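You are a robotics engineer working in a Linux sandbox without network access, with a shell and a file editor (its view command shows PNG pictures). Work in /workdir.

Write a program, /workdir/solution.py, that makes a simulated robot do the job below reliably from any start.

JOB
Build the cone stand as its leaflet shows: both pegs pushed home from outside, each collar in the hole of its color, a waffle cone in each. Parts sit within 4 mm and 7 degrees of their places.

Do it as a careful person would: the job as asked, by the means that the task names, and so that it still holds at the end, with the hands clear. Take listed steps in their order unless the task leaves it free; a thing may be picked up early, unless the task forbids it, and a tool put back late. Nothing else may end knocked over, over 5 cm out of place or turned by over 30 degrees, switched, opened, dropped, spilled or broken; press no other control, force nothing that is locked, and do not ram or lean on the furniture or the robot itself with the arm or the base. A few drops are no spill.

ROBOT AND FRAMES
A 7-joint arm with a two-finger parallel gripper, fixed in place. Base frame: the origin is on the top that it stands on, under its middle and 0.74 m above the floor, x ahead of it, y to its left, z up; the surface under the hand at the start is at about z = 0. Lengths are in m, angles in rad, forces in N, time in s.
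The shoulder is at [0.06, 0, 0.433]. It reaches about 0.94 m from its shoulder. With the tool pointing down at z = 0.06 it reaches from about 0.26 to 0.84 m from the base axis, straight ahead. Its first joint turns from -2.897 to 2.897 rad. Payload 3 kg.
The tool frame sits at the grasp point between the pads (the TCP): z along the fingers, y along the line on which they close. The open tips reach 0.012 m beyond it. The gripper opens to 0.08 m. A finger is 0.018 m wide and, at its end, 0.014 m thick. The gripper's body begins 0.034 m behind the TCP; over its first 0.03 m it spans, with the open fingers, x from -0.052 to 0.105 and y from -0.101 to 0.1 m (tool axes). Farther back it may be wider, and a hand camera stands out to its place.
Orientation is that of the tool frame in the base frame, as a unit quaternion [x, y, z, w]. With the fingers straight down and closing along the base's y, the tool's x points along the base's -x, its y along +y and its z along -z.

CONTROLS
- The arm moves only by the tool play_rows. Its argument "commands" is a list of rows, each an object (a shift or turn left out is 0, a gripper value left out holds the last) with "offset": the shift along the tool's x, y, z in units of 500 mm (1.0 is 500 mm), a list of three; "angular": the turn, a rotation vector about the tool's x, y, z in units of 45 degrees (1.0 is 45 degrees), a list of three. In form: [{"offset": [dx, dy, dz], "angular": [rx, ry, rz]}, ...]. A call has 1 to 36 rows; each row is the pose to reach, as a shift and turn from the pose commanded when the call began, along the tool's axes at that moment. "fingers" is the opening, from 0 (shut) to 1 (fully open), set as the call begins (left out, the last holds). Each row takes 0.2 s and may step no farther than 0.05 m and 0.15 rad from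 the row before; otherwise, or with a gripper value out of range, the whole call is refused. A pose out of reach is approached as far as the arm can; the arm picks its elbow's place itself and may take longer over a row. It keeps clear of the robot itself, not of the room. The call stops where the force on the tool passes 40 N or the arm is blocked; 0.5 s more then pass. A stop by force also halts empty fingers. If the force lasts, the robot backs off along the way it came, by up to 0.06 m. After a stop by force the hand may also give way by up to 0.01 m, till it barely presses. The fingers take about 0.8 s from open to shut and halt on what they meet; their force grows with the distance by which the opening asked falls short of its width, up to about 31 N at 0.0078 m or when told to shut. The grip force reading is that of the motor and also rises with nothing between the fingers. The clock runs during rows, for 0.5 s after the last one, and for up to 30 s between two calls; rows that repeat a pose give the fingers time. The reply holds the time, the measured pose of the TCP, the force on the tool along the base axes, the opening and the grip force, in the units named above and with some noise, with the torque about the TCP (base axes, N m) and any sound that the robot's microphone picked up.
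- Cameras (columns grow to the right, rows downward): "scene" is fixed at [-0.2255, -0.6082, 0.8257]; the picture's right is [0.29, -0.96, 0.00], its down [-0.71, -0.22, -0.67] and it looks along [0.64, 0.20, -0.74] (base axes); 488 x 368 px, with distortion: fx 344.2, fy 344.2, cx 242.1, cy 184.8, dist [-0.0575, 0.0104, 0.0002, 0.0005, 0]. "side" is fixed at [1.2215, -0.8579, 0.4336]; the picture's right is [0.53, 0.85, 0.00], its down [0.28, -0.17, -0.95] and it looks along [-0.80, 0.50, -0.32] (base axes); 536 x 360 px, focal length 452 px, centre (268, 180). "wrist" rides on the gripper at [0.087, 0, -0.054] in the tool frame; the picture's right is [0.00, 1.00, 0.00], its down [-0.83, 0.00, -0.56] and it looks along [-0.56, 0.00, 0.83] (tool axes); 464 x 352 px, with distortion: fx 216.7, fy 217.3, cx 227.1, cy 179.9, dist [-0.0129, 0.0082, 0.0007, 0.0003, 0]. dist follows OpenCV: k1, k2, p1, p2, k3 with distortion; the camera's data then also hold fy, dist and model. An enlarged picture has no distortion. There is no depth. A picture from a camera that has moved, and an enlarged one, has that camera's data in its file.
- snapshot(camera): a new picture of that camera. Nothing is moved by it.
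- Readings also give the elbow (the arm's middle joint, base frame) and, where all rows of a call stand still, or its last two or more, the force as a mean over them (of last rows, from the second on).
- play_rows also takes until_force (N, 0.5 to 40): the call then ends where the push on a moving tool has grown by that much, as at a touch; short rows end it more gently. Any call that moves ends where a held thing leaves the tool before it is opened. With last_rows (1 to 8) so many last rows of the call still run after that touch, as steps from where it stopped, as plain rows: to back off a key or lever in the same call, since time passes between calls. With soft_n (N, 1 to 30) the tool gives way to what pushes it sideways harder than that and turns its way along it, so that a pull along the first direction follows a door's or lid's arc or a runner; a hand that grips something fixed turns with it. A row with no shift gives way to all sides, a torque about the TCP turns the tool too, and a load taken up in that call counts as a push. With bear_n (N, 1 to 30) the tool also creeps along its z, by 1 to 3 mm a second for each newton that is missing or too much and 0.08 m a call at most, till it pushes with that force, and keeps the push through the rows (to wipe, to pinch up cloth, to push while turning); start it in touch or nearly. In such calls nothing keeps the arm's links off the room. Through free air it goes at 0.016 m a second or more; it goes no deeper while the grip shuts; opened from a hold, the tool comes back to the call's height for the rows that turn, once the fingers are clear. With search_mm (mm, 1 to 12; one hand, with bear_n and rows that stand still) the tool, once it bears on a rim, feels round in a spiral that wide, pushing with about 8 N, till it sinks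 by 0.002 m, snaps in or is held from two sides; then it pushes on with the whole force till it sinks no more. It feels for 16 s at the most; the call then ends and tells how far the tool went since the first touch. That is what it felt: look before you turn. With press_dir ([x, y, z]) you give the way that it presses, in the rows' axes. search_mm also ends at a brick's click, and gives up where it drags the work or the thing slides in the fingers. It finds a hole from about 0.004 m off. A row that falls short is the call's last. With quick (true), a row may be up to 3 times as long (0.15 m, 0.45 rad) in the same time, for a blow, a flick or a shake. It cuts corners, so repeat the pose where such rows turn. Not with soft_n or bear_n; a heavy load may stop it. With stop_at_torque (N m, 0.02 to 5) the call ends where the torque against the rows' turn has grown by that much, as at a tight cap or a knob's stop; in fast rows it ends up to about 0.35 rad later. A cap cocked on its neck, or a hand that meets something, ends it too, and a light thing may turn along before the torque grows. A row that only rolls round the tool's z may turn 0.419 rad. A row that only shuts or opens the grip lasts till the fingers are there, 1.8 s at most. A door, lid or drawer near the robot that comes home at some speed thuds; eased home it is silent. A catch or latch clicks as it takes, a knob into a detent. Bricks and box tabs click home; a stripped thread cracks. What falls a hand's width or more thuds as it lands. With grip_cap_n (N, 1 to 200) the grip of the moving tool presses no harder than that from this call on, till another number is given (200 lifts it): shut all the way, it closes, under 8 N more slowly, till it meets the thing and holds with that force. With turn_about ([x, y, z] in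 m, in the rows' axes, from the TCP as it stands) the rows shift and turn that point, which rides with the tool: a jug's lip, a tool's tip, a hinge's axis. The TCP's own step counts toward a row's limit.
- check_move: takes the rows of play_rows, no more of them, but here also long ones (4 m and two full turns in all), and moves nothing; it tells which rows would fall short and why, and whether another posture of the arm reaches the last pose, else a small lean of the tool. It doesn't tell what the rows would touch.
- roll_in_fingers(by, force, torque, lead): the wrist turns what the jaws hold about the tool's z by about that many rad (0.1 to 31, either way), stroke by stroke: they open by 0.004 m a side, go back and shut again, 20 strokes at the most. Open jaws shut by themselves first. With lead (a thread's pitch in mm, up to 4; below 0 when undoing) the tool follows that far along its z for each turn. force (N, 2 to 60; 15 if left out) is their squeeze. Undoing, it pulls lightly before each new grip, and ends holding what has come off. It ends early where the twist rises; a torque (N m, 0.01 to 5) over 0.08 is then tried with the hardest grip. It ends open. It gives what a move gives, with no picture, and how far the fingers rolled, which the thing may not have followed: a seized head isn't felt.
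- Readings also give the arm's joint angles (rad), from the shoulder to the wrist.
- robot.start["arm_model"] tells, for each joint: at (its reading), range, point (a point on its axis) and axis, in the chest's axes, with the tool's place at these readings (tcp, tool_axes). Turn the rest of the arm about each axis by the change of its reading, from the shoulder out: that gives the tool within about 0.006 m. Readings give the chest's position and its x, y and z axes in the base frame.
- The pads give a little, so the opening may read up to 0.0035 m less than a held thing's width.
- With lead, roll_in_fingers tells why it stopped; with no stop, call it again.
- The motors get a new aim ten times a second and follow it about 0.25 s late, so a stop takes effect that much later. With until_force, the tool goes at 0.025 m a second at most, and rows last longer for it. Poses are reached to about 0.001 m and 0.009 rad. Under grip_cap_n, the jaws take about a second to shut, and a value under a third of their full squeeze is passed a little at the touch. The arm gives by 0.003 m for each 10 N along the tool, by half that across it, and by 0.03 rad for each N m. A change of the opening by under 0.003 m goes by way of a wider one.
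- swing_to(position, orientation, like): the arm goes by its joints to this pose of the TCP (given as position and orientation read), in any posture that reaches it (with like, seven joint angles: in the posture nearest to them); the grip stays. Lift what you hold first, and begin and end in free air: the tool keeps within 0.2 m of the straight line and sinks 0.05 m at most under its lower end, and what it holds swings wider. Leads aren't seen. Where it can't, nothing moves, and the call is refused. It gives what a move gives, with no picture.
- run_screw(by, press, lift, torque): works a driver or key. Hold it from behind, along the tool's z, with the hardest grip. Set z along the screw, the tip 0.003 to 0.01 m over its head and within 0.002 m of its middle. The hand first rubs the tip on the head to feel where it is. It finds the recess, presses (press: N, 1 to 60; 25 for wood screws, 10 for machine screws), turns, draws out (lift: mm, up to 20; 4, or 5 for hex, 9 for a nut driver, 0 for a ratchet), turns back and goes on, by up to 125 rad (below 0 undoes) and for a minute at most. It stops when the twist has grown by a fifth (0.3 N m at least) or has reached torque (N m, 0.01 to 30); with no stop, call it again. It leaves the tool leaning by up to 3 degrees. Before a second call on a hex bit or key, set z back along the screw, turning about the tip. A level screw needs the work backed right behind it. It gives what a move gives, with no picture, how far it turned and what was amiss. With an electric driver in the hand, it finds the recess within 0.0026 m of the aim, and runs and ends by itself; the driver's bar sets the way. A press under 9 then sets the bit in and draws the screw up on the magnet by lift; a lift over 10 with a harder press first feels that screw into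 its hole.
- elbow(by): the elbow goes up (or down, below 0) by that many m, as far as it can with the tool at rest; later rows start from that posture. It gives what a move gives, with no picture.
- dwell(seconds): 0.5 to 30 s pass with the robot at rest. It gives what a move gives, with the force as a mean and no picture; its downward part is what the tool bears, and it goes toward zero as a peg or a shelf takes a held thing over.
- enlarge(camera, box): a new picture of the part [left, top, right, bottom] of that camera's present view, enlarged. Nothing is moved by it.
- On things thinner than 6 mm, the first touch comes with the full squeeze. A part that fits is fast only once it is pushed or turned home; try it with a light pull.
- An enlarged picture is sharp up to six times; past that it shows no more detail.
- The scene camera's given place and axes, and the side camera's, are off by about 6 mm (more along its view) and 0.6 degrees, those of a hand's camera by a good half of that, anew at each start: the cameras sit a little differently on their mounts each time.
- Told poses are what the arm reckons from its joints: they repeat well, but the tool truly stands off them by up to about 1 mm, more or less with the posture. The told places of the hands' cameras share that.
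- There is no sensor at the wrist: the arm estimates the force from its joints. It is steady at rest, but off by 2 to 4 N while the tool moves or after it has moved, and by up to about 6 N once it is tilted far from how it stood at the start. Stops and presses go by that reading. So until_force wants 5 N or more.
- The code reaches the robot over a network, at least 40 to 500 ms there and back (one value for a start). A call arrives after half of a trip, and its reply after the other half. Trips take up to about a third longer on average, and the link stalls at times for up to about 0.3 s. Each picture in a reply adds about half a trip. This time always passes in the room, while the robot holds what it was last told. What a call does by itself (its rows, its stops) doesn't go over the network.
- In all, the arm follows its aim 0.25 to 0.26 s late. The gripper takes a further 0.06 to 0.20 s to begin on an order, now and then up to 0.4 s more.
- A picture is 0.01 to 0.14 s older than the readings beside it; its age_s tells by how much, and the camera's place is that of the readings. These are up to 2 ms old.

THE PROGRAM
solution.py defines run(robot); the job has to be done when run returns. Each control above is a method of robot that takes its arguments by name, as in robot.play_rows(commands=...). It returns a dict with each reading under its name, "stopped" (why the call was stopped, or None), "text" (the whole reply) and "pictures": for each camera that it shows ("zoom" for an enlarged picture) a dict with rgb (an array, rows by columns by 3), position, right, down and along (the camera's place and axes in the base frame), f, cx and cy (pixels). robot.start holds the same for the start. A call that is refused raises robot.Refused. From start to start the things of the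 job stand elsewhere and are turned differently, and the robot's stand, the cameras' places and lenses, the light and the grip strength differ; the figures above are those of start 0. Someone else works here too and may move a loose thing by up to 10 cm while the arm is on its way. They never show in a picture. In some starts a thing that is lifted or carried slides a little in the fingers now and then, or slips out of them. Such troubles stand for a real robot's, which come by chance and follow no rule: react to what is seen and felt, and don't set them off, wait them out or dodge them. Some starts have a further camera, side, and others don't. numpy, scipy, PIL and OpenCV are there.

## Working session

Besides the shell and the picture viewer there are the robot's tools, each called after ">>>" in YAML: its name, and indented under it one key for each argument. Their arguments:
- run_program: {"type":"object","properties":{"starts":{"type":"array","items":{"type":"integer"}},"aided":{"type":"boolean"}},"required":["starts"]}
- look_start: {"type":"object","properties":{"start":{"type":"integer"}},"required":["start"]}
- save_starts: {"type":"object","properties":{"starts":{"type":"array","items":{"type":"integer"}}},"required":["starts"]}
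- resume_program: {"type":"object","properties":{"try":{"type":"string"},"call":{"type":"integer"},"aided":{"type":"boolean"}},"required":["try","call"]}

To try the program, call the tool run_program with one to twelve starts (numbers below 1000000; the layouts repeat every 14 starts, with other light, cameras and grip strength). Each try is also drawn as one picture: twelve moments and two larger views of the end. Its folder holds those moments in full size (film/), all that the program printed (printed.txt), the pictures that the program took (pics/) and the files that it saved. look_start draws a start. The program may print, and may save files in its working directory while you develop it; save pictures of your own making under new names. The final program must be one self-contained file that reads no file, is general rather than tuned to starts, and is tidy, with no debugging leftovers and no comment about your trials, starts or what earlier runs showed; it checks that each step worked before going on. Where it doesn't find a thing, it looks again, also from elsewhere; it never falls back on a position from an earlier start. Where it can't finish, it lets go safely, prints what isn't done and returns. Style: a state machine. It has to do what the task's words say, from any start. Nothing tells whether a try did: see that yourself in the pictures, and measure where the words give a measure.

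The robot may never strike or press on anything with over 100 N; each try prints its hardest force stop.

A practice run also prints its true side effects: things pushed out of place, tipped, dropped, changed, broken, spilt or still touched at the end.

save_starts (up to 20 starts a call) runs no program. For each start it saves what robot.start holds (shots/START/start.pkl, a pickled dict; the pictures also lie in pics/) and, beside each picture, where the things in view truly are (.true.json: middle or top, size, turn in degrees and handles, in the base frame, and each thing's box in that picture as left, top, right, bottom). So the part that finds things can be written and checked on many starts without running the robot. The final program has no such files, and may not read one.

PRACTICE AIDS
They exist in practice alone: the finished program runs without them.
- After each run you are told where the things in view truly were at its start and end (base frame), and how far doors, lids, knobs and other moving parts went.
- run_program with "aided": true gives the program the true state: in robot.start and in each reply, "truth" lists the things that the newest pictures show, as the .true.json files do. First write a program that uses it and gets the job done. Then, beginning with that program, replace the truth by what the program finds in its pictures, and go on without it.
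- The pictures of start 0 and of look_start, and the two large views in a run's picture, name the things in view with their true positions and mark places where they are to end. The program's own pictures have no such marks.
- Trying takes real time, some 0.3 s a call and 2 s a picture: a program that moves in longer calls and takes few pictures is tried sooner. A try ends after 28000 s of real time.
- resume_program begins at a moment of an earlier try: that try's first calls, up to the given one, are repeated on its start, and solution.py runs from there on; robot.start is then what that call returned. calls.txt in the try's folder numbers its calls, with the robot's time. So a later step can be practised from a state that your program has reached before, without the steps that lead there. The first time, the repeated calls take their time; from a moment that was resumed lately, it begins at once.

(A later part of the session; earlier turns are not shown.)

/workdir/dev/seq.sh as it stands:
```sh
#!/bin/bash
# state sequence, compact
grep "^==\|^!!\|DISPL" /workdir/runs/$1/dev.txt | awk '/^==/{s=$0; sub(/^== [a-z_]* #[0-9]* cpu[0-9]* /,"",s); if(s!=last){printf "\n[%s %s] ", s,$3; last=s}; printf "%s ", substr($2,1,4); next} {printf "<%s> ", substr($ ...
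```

>>> run_program:
  starts: [22,23,24,25,12,13]
  aided: true

```text
start 22: the program ran to its end; ended at 1524 s after 531 calls; force stops 0; side effects: none; picture: runs/019_start22/film.png
truly, at the start (base frame, m): slate foot middle [0.446, -0.307, 0.012], turned -3.0 degrees; drip dish middle [0.097, -0.322, 0.021], turned 0.0 degrees; upright middle [0.057, -0.232, 0.076], turned 0.0 degrees; locking peg middle [0.059, -0.482, 0.019], turned 0.0 degrees; drip dish middle [0.097, -0.407, 0.021], turned 0.0 degrees; upright middle [0.112, -0.232, 0.076], turned 0.0 degrees; locking peg middle [0.125, -0.482, 0.019], turned 180.0 degrees; cone rack middle [0.222, -0.343, 0.022], turned 90.0 degrees; cone collar middle [0.704, -0.467, 0.019], turned 0.0 degrees; waffle cone middle [0.798, -0.467, 0.07], turned 0.0 degrees; cone collar middle [0.704, -0.383, 0.019], turned 0.0 degrees; waffle cone middle [0.798, -0.383, 0.07], turned 0.0 degrees; cone collar middle [0.704, -0.299, 0.019], turned 0.0 degrees; waffle cone middle [0.798, -0.299, 0.07], turned 0.0 degrees; cone collar middle [0.704, -0.215, 0.019], turned 0.0 degrees; waffle cone middle [0.798, -0.215, 0.07], turned 0.0 degrees
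truly, at the end (base frame, m): slate foot middle [0.448, -0.308, 0.012], turned -2.0 degrees; drip dish middle [0.386, -0.306, 0.027], turned 178.0 degrees; upright middle [0.588, -0.313, 0.071], turned -2.0 degrees; locking peg middle [0.591, -0.313, 0.123], turned 178.0 degrees; drip dish middle [0.509, -0.309, 0.027], turned 178.0 degrees; upright middle [0.309, -0.302, 0.071], turned -2.0 degrees; locking peg middle [0.306, -0.302, 0.123], turned -2.0 degrees; cone rack middle [0.448, -0.308, 0.11], turned -2.0 degrees; cone collar middle [0.417, -0.307, 0.115], turned -9.0 degrees; waffle cone middle [0.542, -0.312, 0.103], turned 96.0 degrees; cone collar middle [0.542, -0.312, 0.115], turned 4.0 degrees; waffle cone middle [0.417, -0.307, 0.102], turned 34.0 degrees; cone collar middle [0.356, -0.305, 0.115], turned -88.0 degrees; waffle cone middle [0.356, -0.305, 0.103], turned 65.0 degrees; cone collar middle [0.48, -0.31, 0.115], turned 26.0 degrees; waffle cone middle [0.48, -0.31, 0.103], turned -161.0 degrees
lift: the part for the cone in the black collar did not come along
lift: the part for the cone in the blue collar did not come along
The cone stand is built.
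cpu 291 calls 531 pics 167

start 23: the program ran to its end; ended at 1280 s after 510 calls; force stops 0; side effects: none; picture: runs/019_start23/film.png
truly, at the start (base frame, m): slate foot middle [0.467, -0.324, 0.012], turned -5.0 degrees; drip dish middle [0.093, -0.315, 0.021], turned 0.0 degrees; upright middle [0.053, -0.225, 0.076], turned 0.0 degrees; locking peg middle [0.056, -0.475, 0.019], turned 0.0 degrees; drip dish middle [0.094, -0.4, 0.021], turned 0.0 degrees; upright middle [0.108, -0.225, 0.076], turned 0.0 degrees; locking peg middle [0.122, -0.474, 0.019], turned -180.0 degrees; cone rack middle [0.218, -0.335, 0.022], turned 90.0 degrees; cone collar middle [0.704, -0.467, 0.019], turned 0.0 degrees; waffle cone middle [0.798, -0.467, 0.07], turned 0.0 degrees; cone collar middle [0.704, -0.383, 0.019], turned 0.0 degrees; waffle cone middle [0.798, -0.383, 0.07], turned 0.0 degrees; cone collar middle [0.704, -0.299, 0.019], turned 0.0 degrees; waffle cone middle [0.798, -0.299, 0.07], turned 0.0 degrees; cone collar middle [0.704, -0.215, 0.019], turned 0.0 degrees; waffle cone middle [0.798, -0.215, 0.07], turned 0.0 degrees
truly, at the end (base frame, m): slate foot middle [0.467, -0.324, 0.012], turned -4.0 degrees; drip dish middle [0.405, -0.318, 0.027], turned -4.0 degrees; upright middle [0.606, -0.335, 0.071], turned -4.0 degrees; locking peg middle [0.609, -0.335, 0.123], turned 176.0 degrees; drip dish middle [0.528, -0.328, 0.027], turned 176.0 degrees; upright middle [0.328, -0.313, 0.071], turned -4.0 degrees; locking peg middle [0.325, -0.313, 0.123], turned -7.0 degrees; cone rack middle [0.467, -0.325, 0.11], turned -4.0 degrees; cone collar middle [0.437, -0.323, 0.115], turned -13.0 degrees; waffle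 cone middle [0.561, -0.332, 0.103], turned 123.0 degrees; cone collar middle [0.561, -0.332, 0.115], turned 1.0 degrees; waffle cone middle [0.437, -0.323, 0.103], turned 93.0 degrees; cone collar middle [0.375, -0.318, 0.115], turned 5.0 degrees; waffle cone middle [0.375, -0.318, 0.103], turned 122.0 degrees; cone collar middle [0.499, -0.328, 0.115], turned 109.0 degrees; waffle cone middle [0.499, -0.328, 0.103], turned -131.0 degrees
The cone stand is built.
cpu 280 calls 510 pics 161

start 24: the program ran to its end; ended at 2034 s after 567 calls; force stops 0; side effects: none; picture: runs/019_start24/film.png
truly, at the start (base frame, m): slate foot middle [0.408, -0.335, 0.012], turned -5.0 degrees; drip dish middle [0.047, -0.322, 0.021], turned 0.0 degrees; upright middle [0.007, -0.232, 0.076], turned 0.0 degrees; locking peg middle [0.009, -0.482, 0.019], turned 0.0 degrees; drip dish middle [0.047, -0.407, 0.021], turned 0.0 degrees; upright middle [0.062, -0.232, 0.076], turned 0.0 degrees; locking peg middle [0.075, -0.482, 0.019], turned 180.0 degrees; cone rack middle [0.172, -0.343, 0.022], turned 90.0 degrees; cone collar middle [0.654, -0.467, 0.019], turned 0.0 degrees; waffle cone middle [0.748, -0.467, 0.07], turned 0.0 degrees; cone collar middle [0.654, -0.383, 0.019], turned 0.0 degrees; waffle cone middle [0.748, -0.383, 0.07], turned 0.0 degrees; cone collar middle [0.654, -0.299, 0.019], turned 0.0 degrees; waffle cone middle [0.748, -0.299, 0.07], turned 0.0 degrees; cone collar middle [0.654, -0.215, 0.019], turned 0.0 degrees; waffle cone middle [0.748, -0.215, 0.07], turned 0.0 degrees
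truly, at the end (base frame, m): slate foot middle [0.408, -0.335, 0.012], turned -5.0 degrees; drip dish middle [0.345, -0.331, 0.027], turned 176.0 degrees; upright middle [0.547, -0.346, 0.071], turned -5.0 degrees; locking peg middle [0.552, -0.347, 0.123], turned 175.0 degrees; drip dish middle [0.47, -0.34, 0.027], turned 175.0 degrees; upright middle [0.268, -0.324, 0.071], turned -4.0 degrees; locking peg middle [0.262, -0.325, 0.123], turned 1.0 degrees; cone rack middle [0.408, -0.335, 0.11], turned -4.0 degrees; cone collar middle [0.376, -0.332, 0.115], turned -4.0 degrees; waffle cone middle [0.748, -0.467, 0.07], turned 0.0 degrees; cone collar middle [0.5, -0.35, 0.119], turned -8.0 degrees; waffle cone middle [0.376, -0.332, 0.103], turned 77.0 degrees; cone collar middle [0.315, -0.327, 0.115], turned 3.0 degrees; waffle cone middle [0.315, -0.327, 0.103], turned 119.0 degrees; cone collar middle [0.421, -0.336, 0.123], turned 102.0 degrees; waffle cone middle [0.103, -0.363, 0.024], turned 20.0 degrees
Something cannot be found.
align: the part is not in the hand as it should be
Not done: black collar, cone in the black collar, cone in the blue collar
cpu 697 calls 567 pics 183

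start 25: the program ran to its end; ended at 1597 s after 549 calls; force stops 0; side effects: none; picture: runs/019_start25/film.png
truly, at the start (base frame, m): slate foot middle [0.416, -0.334, 0.012], turned 1.0 degrees; drip dish middle [0.047, -0.322, 0.021], turned 0.0 degrees; upright middle [0.007, -0.232, 0.076], turned 0.0 degrees; locking peg middle [0.009, -0.482, 0.019], turned 0.0 degrees; drip dish middle [0.047, -0.407, 0.021], turned 0.0 degrees; upright middle [0.062, -0.232, 0.076], turned 0.0 degrees; locking peg middle [0.075, -0.482, 0.019], turned 180.0 degrees; cone rack middle [0.172, -0.343, 0.022], turned 90.0 degrees; cone collar middle [0.654, -0.467, 0.019], turned 0.0 degrees; waffle cone middle [0.748, -0.467, 0.07], turned 0.0 degrees; cone collar middle [0.654, -0.383, 0.019], turned 0.0 degrees; waffle cone middle [0.748, -0.383, 0.07], turned 0.0 degrees; cone collar middle [0.654, -0.299, 0.019], turned 0.0 degrees; waffle cone middle [0.748, -0.299, 0.07], turned 0.0 degrees; cone collar middle [0.654, -0.215, 0.019], turned 0.0 degrees; waffle cone middle [0.748, -0.215, 0.07], turned 0.0 degrees
truly, at the end (base frame, m): slate foot middle [0.416, -0.334, 0.012], turned 1.0 degrees; drip dish middle [0.354, -0.335, 0.027], turned 2.0 degrees; upright middle [0.556, -0.331, 0.071], turned 1.0 degrees; locking peg middle [0.558, -0.331, 0.123], turned -179.0 degrees; drip dish middle [0.478, -0.334, 0.027], turned -179.0 degrees; upright middle [0.276, -0.338, 0.071], turned 1.0 degrees; locking peg middle [0.273, -0.337, 0.123], turned 0.0 degrees; cone rack middle [0.416, -0.335, 0.11], turned 1.0 degrees; cone collar middle [0.386, -0.335, 0.115], turned -8.0 degrees; waffle cone middle [0.51, -0.333, 0.103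], turned 113.0 degrees; cone collar middle [0.51, -0.333, 0.115], turned -19.0 degrees; waffle cone middle [0.386, -0.335, 0.102], turned 114.0 degrees; cone collar middle [0.323, -0.336, 0.115], turned 7.0 degrees; waffle cone middle [0.323, -0.336, 0.103], turned 114.0 degrees; cone collar middle [0.448, -0.335, 0.115], turned -7.0 degrees; waffle cone middle [0.448, -0.335, 0.103], turned -126.0 degrees
carry: the arm was stopped (stopped in row 14: the held thing left the tool; the commanded pose is now the measured one)
pick: the fingers did not close on the part for the right peg
lift: the part for the cone in the pink collar did not come along
The cone stand is built.
cpu 453 calls 549 pics 175

start 12: the program ran to its end; ended at 1782 s after 599 calls; force stops 0; side effects: none; picture: runs/019_start12/film.png
truly, at the start (base frame, m): slate foot middle [0.452, -0.332, 0.012], turned -9.0 degrees; drip dish middle [0.094, -0.322, 0.021], turned -2.0 degrees; upright middle [0.057, -0.231, 0.076], turned -2.0 degrees; locking peg middle [0.051, -0.481, 0.019], turned -2.0 degrees; drip dish middle [0.092, -0.407, 0.021], turned -2.0 degrees; upright middle [0.112, -0.233, 0.076], turned -2.0 degrees; locking peg middle [0.117, -0.483, 0.019], turned 178.0 degrees; cone rack middle [0.219, -0.347, 0.022], turned 88.0 degrees; cone collar middle [0.704, -0.467, 0.019], turned 0.0 degrees; waffle cone middle [0.798, -0.467, 0.07], turned 0.0 degrees; cone collar middle [0.704, -0.383, 0.019], turned 0.0 degrees; waffle cone middle [0.798, -0.383, 0.07], turned 0.0 degrees; cone collar middle [0.704, -0.299, 0.019], turned 0.0 degrees; waffle cone middle [0.798, -0.299, 0.07], turned 0.0 degrees; cone collar middle [0.704, -0.215, 0.019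], turned 0.0 degrees; waffle cone middle [0.798, -0.215, 0.07], turned 0.0 degrees
truly, at the end (base frame, m): slate foot middle [0.452, -0.332, 0.012], turned -9.0 degrees; drip dish middle [0.39, -0.323, 0.027], turned 172.0 degrees; upright middle [0.59, -0.353, 0.071], turned -8.0 degrees; locking peg middle [0.592, -0.353, 0.123], turned 172.0 degrees; drip dish middle [0.513, -0.34, 0.027], turned 172.0 degrees; upright middle [0.313, -0.312, 0.071], turned -8.0 degrees; locking peg middle [0.311, -0.312, 0.123], turned -9.0 degrees; cone rack middle [0.452, -0.333, 0.11], turned -8.0 degrees; cone collar middle [0.422, -0.329, 0.115], turned -16.0 degrees; waffle cone middle [0.544, -0.347, 0.101], turned 14.0 degrees; cone collar middle [0.544, -0.347, 0.115], turned -15.0 degrees; waffle cone middle [0.422, -0.329, 0.103], turned 89.0 degrees; cone collar middle [0.36, -0.32, 0.115], turned 8.0 degrees; waffle cone middle [0.36, -0.32, 0.103], turned 180.0 degrees; cone collar middle [0.482, -0.338, 0.115], turned -90.0 degrees; waffle cone middle [0.482, -0.338, 0.103], turned -166.0 degrees
pick: the fingers did not close on the part for the right dish
The cone stand is built.
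cpu 577 calls 599 pics 199

start 13: the program ran to its end; ended at 1756 s after 601 calls; force stops 0; side effects: none; picture: runs/019_start13/film.png
truly, at the start (base frame, m): slate foot middle [0.459, -0.332, 0.012], turned -6.0 degrees; drip dish middle [0.095, -0.307, 0.021], turned -4.0 degrees; upright middle [0.061, -0.215, 0.076], turned -4.0 degrees; locking peg middle [0.047, -0.464, 0.019], turned -4.0 degrees; drip dish middle [0.09, -0.392, 0.021], turned -4.0 degrees; upright middle [0.116, -0.218, 0.076], turned -4.0 degrees; locking peg middle [0.113, -0.469, 0.019], turned 176.0 degrees; cone rack middle [0.219, -0.336, 0.022], turned 86.0 degrees; cone collar middle [0.704, -0.467, 0.019], turned 0.0 degrees; waffle cone middle [0.798, -0.467, 0.07], turned 0.0 degrees; cone collar middle [0.704, -0.383, 0.019], turned 0.0 degrees; waffle cone middle [0.798, -0.383, 0.07], turned 0.0 degrees; cone collar middle [0.704, -0.299, 0.019], turned 0.0 degrees; waffle cone middle [0.798, -0.299, 0.07], turned 0.0 degrees; cone collar middle [0.704, -0.215, 0.019], turned 0.0 degrees; waffle cone middle [0.798, -0.215, 0.07], turned 0.0 degrees
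truly, at the end (base frame, m): slate foot middle [0.459, -0.332, 0.012], turned -6.0 degrees; drip dish middle [0.397, -0.327, 0.027], turned 174.0 degrees; upright middle [0.598, -0.345, 0.071], turned -6.0 degrees; locking peg middle [0.603, -0.346, 0.123], turned 179.0 degrees; drip dish middle [0.521, -0.339, 0.027], turned 174.0 degrees; upright middle [0.319, -0.318, 0.071], turned -6.0 degrees; locking peg middle [0.312, -0.317, 0.123], turned -9.0 degrees; cone rack middle [0.458, -0.332, 0.11], turned -6.0 degrees; cone collar middle [0.427, -0.329, 0.115], turned -13.0 degrees; waffle cone middle [0.543, -0.34, 0.107], turned 65.0 degrees; cone collar middle [0.546, -0.34, 0.119], turned -15.0 degrees; waffle cone middle [0.427, -0.329, 0.103], turned 93.0 degrees; cone collar middle [0.365, -0.322, 0.115], turned 16.0 degrees; waffle cone middle [0.365, -0.322, 0.103], turned 110.0 degrees; cone collar middle [0.488, -0.334, 0.115], turned 108.0 degrees; waffle cone middle [0.488, -0.334, 0.103], turned 172.0 degrees
Something cannot be found.
Not done: blue collar, cone in the blue collar
cpu 523 calls 601 pics 204
```

```bash
cd /workdir; cp -r src src_019; for s in 24 13 12; do echo "--- $s"; dev/seq.sh 019_start$s | grep -v "choo plan insp pick lift carr alig inse rele chec choo $" | cut -c1-400; done
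```

```text
--- 24
sear sear cali sear sear sear cali sear sear sear choo 
[left dish #46] plan insp pick lift carr alig inse rele chec choo 
[right dish #67] plan insp pick lift carr alig inse rele chec choo 
[left upright #91] plan insp pick lift carr alig inse rele chec choo 
[right upright #112] plan insp pick lift carr alig inse rele chec choo 
[rack #134] plan insp pick lift carr alig inse rele chec choo 
[left peg #157] plan insp pick lift carr alig inse rele push chec choo 
[right peg #185] plan insp pick lift carr alig inse rele push chec choo 
[purple collar #215] plan insp pick lift carr alig inse rele chec choo 
[pink collar #236] plan insp pick lift carr alig inse rele chec choo 
[black collar #256] plan insp pick lift carr alig inse rele chec choo 
[blue collar #279] plan insp pick lift carr alig inse rele chec choo 
[cone in the purple collar #301] plan 
[cone in the purple collar (interim) #301] insp pick lift carr alig inse rele chec choo plan 
[cone in the purple collar #324] insp pick lift carr alig inse rele chec choo 
[cone in the pink collar #348] plan 
[cone in the pink collar (interim) #348] insp pick lift carr alig inse rele chec choo plan 
[cone in the pink collar #368] insp pick lift carr alig inse rele chec choo 
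[cone in the black collar #394] plan 
[cone in the black collar (interim) #394] insp pick lift carr alig inse rele chec choo plan 
[cone in the black collar #415] insp pick lift carr alig sear sear sear sear sear sear sear sear sear sear sear sear sear sear sear sear sear sear sear give set_ 
[cone in the black collar (interim) #559] carr alig <!! TROUBLE the part is not in the hand as it should be> reco fini 
--- 13
sear sear cali sear sear sear cali sear sear sear choo 
[left dish #45] plan insp pick lift carr alig inse rele chec choo 
[right dish #65] plan insp pick lift carr alig inse rele chec choo 
[left upright #89] plan insp pick lift carr alig inse rele chec choo 
[right upright #108] plan insp pick lift carr alig inse rele chec choo 
[rack #131] plan insp pick lift carr alig inse rele chec choo 
[left peg #152] plan insp pick lift carr alig inse rele push chec choo 
[right peg #178] plan insp pick lift carr alig inse rele push chec choo 
[purple collar #207] plan insp pick lift carr alig inse rele chec choo 
[pink collar #229] plan insp pick lift carr alig inse rele chec choo 
[black collar #250] plan insp pick lift carr alig inse rele chec choo 
[blue collar #276] plan insp pick lift carr alig inse rele chec choo 
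[cone in the purple collar #298] plan 
[cone in the purple collar (interim) #298] insp pick lift carr alig inse rele chec choo plan 
[cone in the purple collar #319] insp pick lift carr alig inse rele chec choo 
[cone in the pink collar #341] plan 
[cone in the pink collar (interim) #341] insp pick lift carr alig inse rele chec choo plan 
[cone in the pink collar #360] insp pick lift carr alig inse rele chec choo 
[cone in the black collar #382] plan 
[cone in the black collar (interim) #382] insp pick lift carr alig inse rele chec choo plan 
[cone in the black collar #402] insp pick lift carr alig inse rele chec choo 
[cone in the blue collar #425] plan 
[cone in the blue collar (interim) #425] insp pick lift carr alig inse rele chec choo plan 
[cone in the blue collar #444] insp pick lift carr alig sear sear sear sear carr alig inse rele chec choo plan insp pick lift carr alig inse rele chec sear sear sear sear sear sear sear sear sear sear sear sear sear sear sear sear sear sear sear give fini 
--- 12
sear sear cali sear sear sear cali sear sear sear choo 
[left dish #38] plan insp pick lift carr alig inse rele chec choo 
[right dish #59] plan insp pick <!! TROUBLE the fingers did not close on the part for the rig> reco sear sear choo plan 
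[right dish (interim) #75] insp pick lift carr alig inse rele chec sear sear sear choo plan 
[left upright #194] plan insp pick lift carr alig inse rele chec choo 
[right upright #214] plan insp pick lift carr alig inse rele chec choo 
[rack #235] plan insp pick lift carr alig inse rele chec choo 
[left peg #257] plan insp pick lift carr alig inse rele push chec choo 
[right peg #284] plan insp pick lift carr alig inse rele push chec choo 
[purple collar #311] plan insp pick lift carr alig inse rele chec choo 
[pink collar #333] plan insp pick lift carr alig inse rele chec choo 
[black collar #352] plan insp pick lift carr alig inse rele chec choo 
[blue collar #373] plan insp pick lift carr alig inse rele chec choo 
[cone in the purple collar #394] plan 
[cone in the purple collar (interim) #394] insp pick lift carr alig redi set_ carr alig inse rele chec choo plan insp pick lift carr alig inse rele chec choo plan 
[cone in the purple collar #435] insp pick lift carr alig inse rele chec choo 
[cone in the pink collar #458] plan 
[cone in the pink collar (interim) #458] insp pick lift carr alig inse rele chec choo plan 
[cone in the pink collar #478] insp pick lift carr alig inse rele chec choo 
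[cone in the black collar #501] plan 
[cone in the black collar (interim) #501] insp pick lift carr alig inse rele chec choo plan 
[cone in the black collar #524] insp pick lift carr alig inse rele chec choo 
[cone in the blue collar #546] plan 
[cone in the blue collar (interim) #546] insp pick lift carr alig inse rele chec choo plan 
[cone in the blue collar #563] insp pick lift carr alig inse rele chec choo 
[ #590] revi fini 
```

View /workdir/runs/019_start24/film.png

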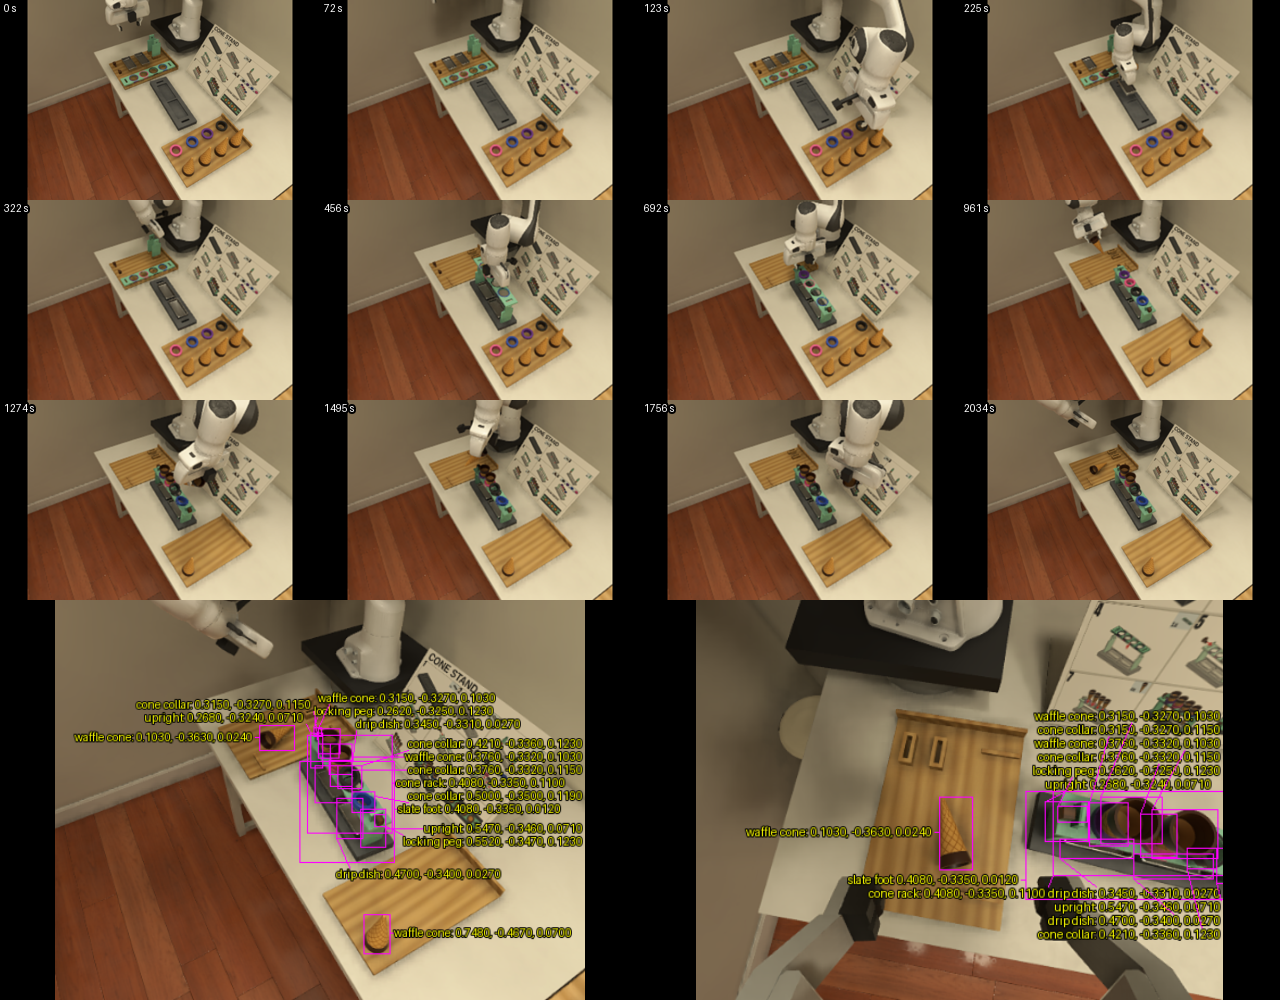

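```bash
cd /workdir; awk '/^== choose #3[89][0-9]/{p=1} p' runs/019_start24/dev.txt | head -120 | cut -c1-220; grep -n "TRUTH" runs/019_start24/dev.txt | tail -20
```

```text
== choose #394 cpu216 cone in the pink collar
== plan #394 cpu216 cone in the black collar
   plan cone interim w25 [ 748.6 -215.2   88. ] tilt -45 cam -102 [  73.1 -346.2   42.8] tilt 41 cam -180
== inspect #394 cpu222 cone in the black collar (interim)
   #395 t1121 15 finge=0.49 [ 747.9 -214.6  210.3] F [-3.5 -2.7 -4.6] w38.9 q357 0.7 0.1 1.1 -1.9  
   #396 t1123 elbow by=0.30 [ 747.9 -213.9  210.6] F [-0.1 -1.6 -2.3] w38.9 q357 0.3 0.6 1.2 -2.1  out of reach, approached as far as the arm can: row 1
   pic 123 #397 f216
     ctray None sup 0.00 col 0.00 seen 0.00 d [0. 0. 0.] 0.0 
     cone True sup 0.76 col 0.85 seen 0.23 d [ 0.3 -1.1 -0.1] 0.0 ERR [ 0.  -0.5 -0.2] yaw 2.8 tilt 179.9/0
== pick #397 cpu223 cone in the black collar (interim)
   #398 t1128 15 until=10 [ 748.2 -215.5  148.1] F [-0.9 -2.1 -2.7] w38.9 q357 0.3 0.5 1.2 -2.1  
   pic 124 #399 f216
     ctray True sup 0.61 col 0.84 seen 0.18 d [-0.8 -0.2 -0. ] 0.1 
     cone True sup 0.87 col 0.86 seen 0.54 d [0.2 0.6 0.1] 0.0 ERR [ 0.3  0.2 -0. ] yaw 2.8 tilt 180.0/0
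   pic 125 #400 f266
     cone True sup 0.88 col 0.86 seen 0.55 d [-0.1  0.1  0. ] 0.0 ERR [0.2 0.3 0. ] yaw -1.4 tilt 180.0/0
   #401 t1133 14 until=10 [ 748.3 -214.8   88. ] F [-1.5 -1.8 -4.3] w38.9 q357 0.3 0.5 1.2 -2.2  
   #402 t1136 6 finge=0.00 grip_=6 [ 747.9 -215.3   87.5] F [-1.3 -2.7 -3.6] w26.7 q357 0.3 0.5 1.2 -2.2  
== lift #402 cpu224 cone in the black collar (interim)
   #403 t1138 6 until=10 [ 748.5 -215.4  109.5] F [-2.1 -1.5 -3.4] w26.7 q357 0.3 0.5 1.2 -2.2  
== carry #403 cpu224 cone in the black collar (interim)
   #404 t1143 21  [ 709.4 -221.5  143.2] F [ 0.1 -2.6 -3.8] w26.7 q357 -0.0 0.7 1.2 -0.2  
   #405 t1148 21  [  70.9 -343.8   78. ] F [ 0.8 -1.7 -4.3] w26.7 q357 -0.7 -0.7 0.4 -0.4  
   #406 t1150 elbow by=0.30 [  70.9 -343.9   78.2] F [-0.8 -1.2 -3. ] w26.7 q357 -0.1 -1.2 0.7 -0.2  out of reach, approached as far as the arm can: row 1
   #407 t1152 4  [  71.8 -344.9   72.3] F [-0.6 -1.8 -3.3] w26.7 q357 -0.1 -1.2 0.7 -0.1  
== align #407 cpu224 cone in the black collar (interim)
     TRUTH waffle cone [  54. -345.   70.] yaw -89.0 tilt 86
   pic 126 #408 f216
     in hand True sup 0.91 col 0.82 seen 0.66 d [-0.5 -0.   0. ] [-0.  -0.2  0. ] ERR [0.5 0.2 0.1] yaw 0.2 tilt 94.1/86
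   #409 t1154 3 until=7 [  71.6 -346.1   64.2] F [ 0.3 -2.1 -2.3] w26.7 q357 -0.2 -1.2 0.7 -0.1  
   pic 127 #410 f216
     in hand True sup 0.93 col 0.82 seen 0.66 d [-0. -0.  0.] [-0.  -0.1  0. ] ERR [0.3 0.3 0.2] yaw 0.2 tilt 94.2/86
   #411 t1156 2 until=7 [  71.6 -345.9   63.4] F [ 0.  -2.2 -2.3] w26.7 q357 -0.2 -1.2 0.7 -0.1  
== insert #411 cpu224 cone in the black collar (interim)
   #412 t1158 6 until=6 [  71.  -345.2   43.2] F [-1.3 -0.9 -1.7] w26.7 q357 -0.2 -1.2 0.6 -0.1  
== release #412 cpu224 cone in the black collar (interim)
   #413 t1160 4 finge=0.49 [  70.9 -345.2   43.2] F [-1.1 -0.7 -2.2] w38.6 q357 -0.2 -1.2 0.6 -0.1  
   #414 t1162 8  [  70.5 -344.5  103.3] F [-0.6 -1.9 -5.5] w38.6 q357 -0.2 -1.1 0.7 -0.2  
== check #414 cpu224 cone in the black collar (interim)
   pic 128 #415 f285
     cone True sup 0.90 col 0.95 seen 0.66 d [ 1.   0.7 -0. ] 1.0 ERR [ 0.2  0.3 -0.1] yaw -0.9 tilt 79.3/101
== choose #415 cpu225 cone in the black collar (interim)
== plan #415 cpu225 cone in the black collar (interim)
   plan cone  w49 [   5.  -344.6   38.6] tilt 44 cam -1 [ 443.  -341.7  156.5] tilt -35 cam -49
== inspect #415 cpu225 cone in the black collar
   #416 t1170 30 finge=0.79 [   4.8 -343.2  179.8] F [-0.6  0.4 -2.5] w62.8 q357 -0.3 1.0 1.0 0.3  
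   pic 129 #417 f250
     ftray True sup 0.70 col 0.78 seen 0.56 d [-0.4  0.  -0.2] 0.1 
     cone True sup 0.75 col 0.81 seen 0.87 d [-1.6  0.3 -0. ] 0.1 ERR [-1.4  0.6 -0.2] yaw -0.8 tilt 79.3/101
== pick #417 cpu227 cone in the black collar
   #418 t1174 2  [   2.5 -344.1  179.6] F [-0.3  1.7 -1.6] w62.8 q357 -0.3 1.0 1.0 0.3  
   #419 t1179 18 until=10 [   2.8 -343.3   98.6] F [-0.3  0.2 -1.6] w62.8 q357 -0.3 1.2 0.9 0.1  
   pic 130 #420 f216
     ftray True sup 0.63 col 0.75 seen 0.53 d [ 0.1 -0.4  0.1] 0.0 
     cone True sup 0.86 col 0.80 seen 0.79 d [ 0.2 -0.1 -0.1] 0.1 ERR [-1.2  0.5 -0.2] yaw -0.9 tilt 79.2/101
   pic 131 #421 f360
     cone True sup 0.87 col 0.84 seen 0.81 d [-0.1 -0.   0.1] 0.1 ERR [-1.2  0.5 -0.1] yaw -0.9 tilt 79.2/101
   #422 t1184 14 until=10 [   2.8 -344.    37.9] F [-0.9  1.2 -1.8] w62.8 q357 -0.2 1.3 0.9 0.0  
   #423 t1187 6 finge=0.00 grip_=6 [   2.8 -344.    37.9] F [-0.7  1.2 -1.8] w49.9 q357 -0.2 1.3 0.9 0.0  
== lift #423 cpu228 cone in the black collar
   #424 t1189 6 until=10 [   3.  -343.9   60.1] F [-2.8  1.1 -2.7] w49.9 q357 -0.2 1.2 0.9 0.1  
== carry #424 cpu228 cone in the black collar
   #425 t1195 24  [   2.5 -344.1  149. ] F [-0.2 -0.8 -2.8] w49.9 q357 -0.1 1.0 0.9 -2.4  
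   #426 t1201 24  [ 442.7 -341.1  303.6] F [-1.  -0.7 -3. ] w49.9 q357 0.5 -0.1 1.5 -2.9  
   #427 t1203 swing_to  [ 442.7 -340.7  302.9] F [-1.4 -1.4 -4. ] w49.9 q357 0.0 0.1 1.5 -3.1  
   #428 t1205 4  [ 441.3 -341.6  270.8] F [-1.6 -1.2 -2.7] w49.9 q357 0.0 0.1 1.5 -3.1  
== align #428 cpu228 cone in the black collar
     TRUTH waffle cone [ 438. -338.  217.] yaw -147.0 tilt 180
   pic 132 #429 f216
     in hand True sup 0.92 col 0.77 seen 0.62 d [0.2 0.1 0.3] [ 0.1 -0.2 -0. ] ERR [0.2 0.3 0.9] yaw -7.8 tilt 0.7/180
     black False sup 0.76 col 0.81 seen 0.53 d [0. 0. 0.] 0.0 ERR [17.8 -1.1 -7.2] yaw 13.5 tilt 0.9/33
== search #429 cpu229 cone in the black collar
   #430 t1212 27  [ 409.4 -336.7  292.3] F [-0.4  0.7 -0.8] w49.9 q357 -0.4 -0.1 0.8 -0.7  
     TRUTH waffle cone [ 377. -337.  249.] yaw 85.0 tilt 140
   pic 133 #431 f240
   #432 t1217 15  [ 434.  -366.4  293.4] F [ 0.4  1.8 -2.9] w49.9 q357 -0.3 -0.1 0.6 -2.1  
     TRUTH waffle cone [ 428. -399.  250.] yaw 164.0 tilt 139
   pic 134 #433 f253
     missing ['black']
== search #433 cpu251 cone in the black collar
   #434 t1244 16  [ 355.6 -349.9  322.8] F [-1.1 -0.5 -2.9] w49.9 q357 -0.4 -0.1 0.8 -0.7  
     TRUTH waffle cone [ 323. -350.  279.] yaw 84.0 tilt 139
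   pic 135 #435 f242
   #436 t1248 16  [ 387.9 -388.7  322.8] F [ 0.2  1.3 -3. ] w49.9 q357 -0.5 -0.1 0.7 -2.2  
     TRUTH waffle cone [ 382. -421.  279.] yaw 165.0 tilt 139
   pic 136 #437 f251
     missing ['black']
== search #437 cpu271 cone in the black collar
   #438 t1274 21  [ 575.2 -350.5  324.3] F [-0.7  0.  -3.6] w49.9 q357 -0.3 0.1 1.0 -0.6  
     TRUTH waffle cone [ 543. -351.  281.] yaw 84.0 tilt 140
   pic 137 #439 f245
   #440 t1279 15  [ 607.2 -388.5  323.5] F [-1.1  0.6 -1.6] w49.9 q357 -0.1 -0.0 0.9 -2.0  
     TRUTH waffle cone [ 602. -420.  279.] yaw 165.0 tilt 140
   pic 138 #441 f251
     ctray True sup 0.75 col 0.73 seen 0.50 d [ 0.4  0.7 -0.1] 0.0 
     missing ['black']
== search #441 cpu293 cone in the black collar
   #442 t1306 24  [ 183.2 -351.5  324.9] F [-0.8  1.1 -1.9] w49.0 q357 -0.6 -0.5 1.0 -0.5  
   #443 t1308 elbow by=0.30 [ 183.2 -351.9  325.2] F [-1.3  2.2 -2.5] w49.0 q357 -0.4 -0.4 1.0 -0.6  out of reach, approached as far as the arm can: row 1
     TRUTH waffle cone [ 147. -343.  286.] yaw 71.0 tilt 131
   pic 139 #444 f261
   #445 t1314 24  [ 159.1 -436.5  314. ] F [-0.3  0.3 -2.9] w49.0 q357 -0.8 -0.1 0.8 -2.7  
     TRUTH waffle cone [ 156. -460.  266.] yaw 167.0 tilt 149
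   pic 140 #446 f236
     ftray True sup 0.79 col 0.86 seen 0.50 d [0.7 0.4 0.2] 0.1 
     hint black [486.4 -97.9  17.2] ERR [  64.5  238.9 -105.9] yaw 71.1 tilt 9.4/33
     hint black [ 399.3 -336.1   27. ] ERR [ 22.4  -3.3 -88.2] yaw 47.6 tilt 90.0/0
     hint black [ 541.4 -269.3    9.6] ERR [  40.5   81.6 -109.6] yaw 8.0 tilt 0.0/16
     missing ['black']
   #447 t1345 24  [ 468.4 -138.   275.5] F [-1.6 -0.1 -2.4] w48.8 q357 -0.3 -0.0 0.6 -1.5  
     TRUTH waffle cone [ 462. -166.  227.] yaw 159.0 tilt 146
   pic 141 #448 f742
   #449 t1349 11  [ 502.4 -139.1  275.5] F [-0.8  0.9 -3.7] w48.8 q357 -0.3 0.0 0.6 -2.3  
     TRUTH waffle cone [ 517. -163.  228.] yaw -156.0 tilt 146
   pic 142 #450 f659
     hint black [ 448.7 -107.4   39.5] ERR [ 26.8 229.4 -83.6] yaw -34.9 tilt 92.8/33
     missing ['black']
   #451 t1358 16  [ 429.1 -370.6  286.3] F [-2.2  1.6 -3.1] w48.8 q357 -0.5 0.1 0.7 -3.1  
   #452 t1359 2  [ 428.2 -370.3  285.4] F [-1.8  1.  -3.8] w48.8 q357 -0.5 0.1 0.7 -3.1  
     TRUTH waffle cone [ 449. -388.  237.] yaw -138.0 tilt 146
1106:     TRUTH waffle cone [ 408. -285.  244.] yaw 26.0 tilt 143
1109:     TRUTH waffle cone [ 453. -318.  250.] yaw -58.0 tilt 134
1115:     TRUTH waffle cone [ 360. -289.  275.] yaw 26.0 tilt 143
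1118:     TRUTH waffle cone [ 413. -330.  282.] yaw -58.0 tilt 134
1123:     TRUTH waffle cone [ 580. -290.  275.] yaw 26.0 tilt 143
1127:     TRUTH waffle cone [ 681. -373.  275.] yaw -111.0 tilt 143
1136:     TRUTH waffle cone [ 154. -329.  282.] yaw 28.0 tilt 135
1140:     TRUTH waffle cone [ 241. -331.  275.] yaw -76.0 tilt 143
1150:     TRUTH waffle cone [ 377. -332.  240.] yaw -135.0 tilt 148
1154:     TRUTH waffle cone [ 361. -346.  241.] yaw 145.0 tilt 148
1159:     TRUTH waffle cone [ 180. -425.  229.] yaw 144.0 tilt 156
1162:     TRUTH waffle cone [ 311. -410.  229.] yaw -136.0 tilt 156
1168:     TRUTH waffle cone [ 344. -430.  247.] yaw -136.0 tilt 156
1172:     TRUTH waffle cone [ 181. -445.  246.] yaw 144.0 tilt 156
1179:     TRUTH waffle cone [ 786. -252.  262.] yaw 25.0 tilt 151
1190:     TRUTH waffle cone [ -65. -330.  280.] yaw 27.0 tilt 137
1193:     TRUTH waffle cone [ -23. -336.  280.] yaw -75.0 tilt 137
1201:     TRUTH waffle cone [ 339. -435.  245.] yaw -136.0 tilt 158
1204:     TRUTH waffle cone [ 180. -450.  245.] yaw 144.0 tilt 159
1215:     TRUTH waffle cone [ 103. -366.  184.] yaw 20.0 tilt 108
```

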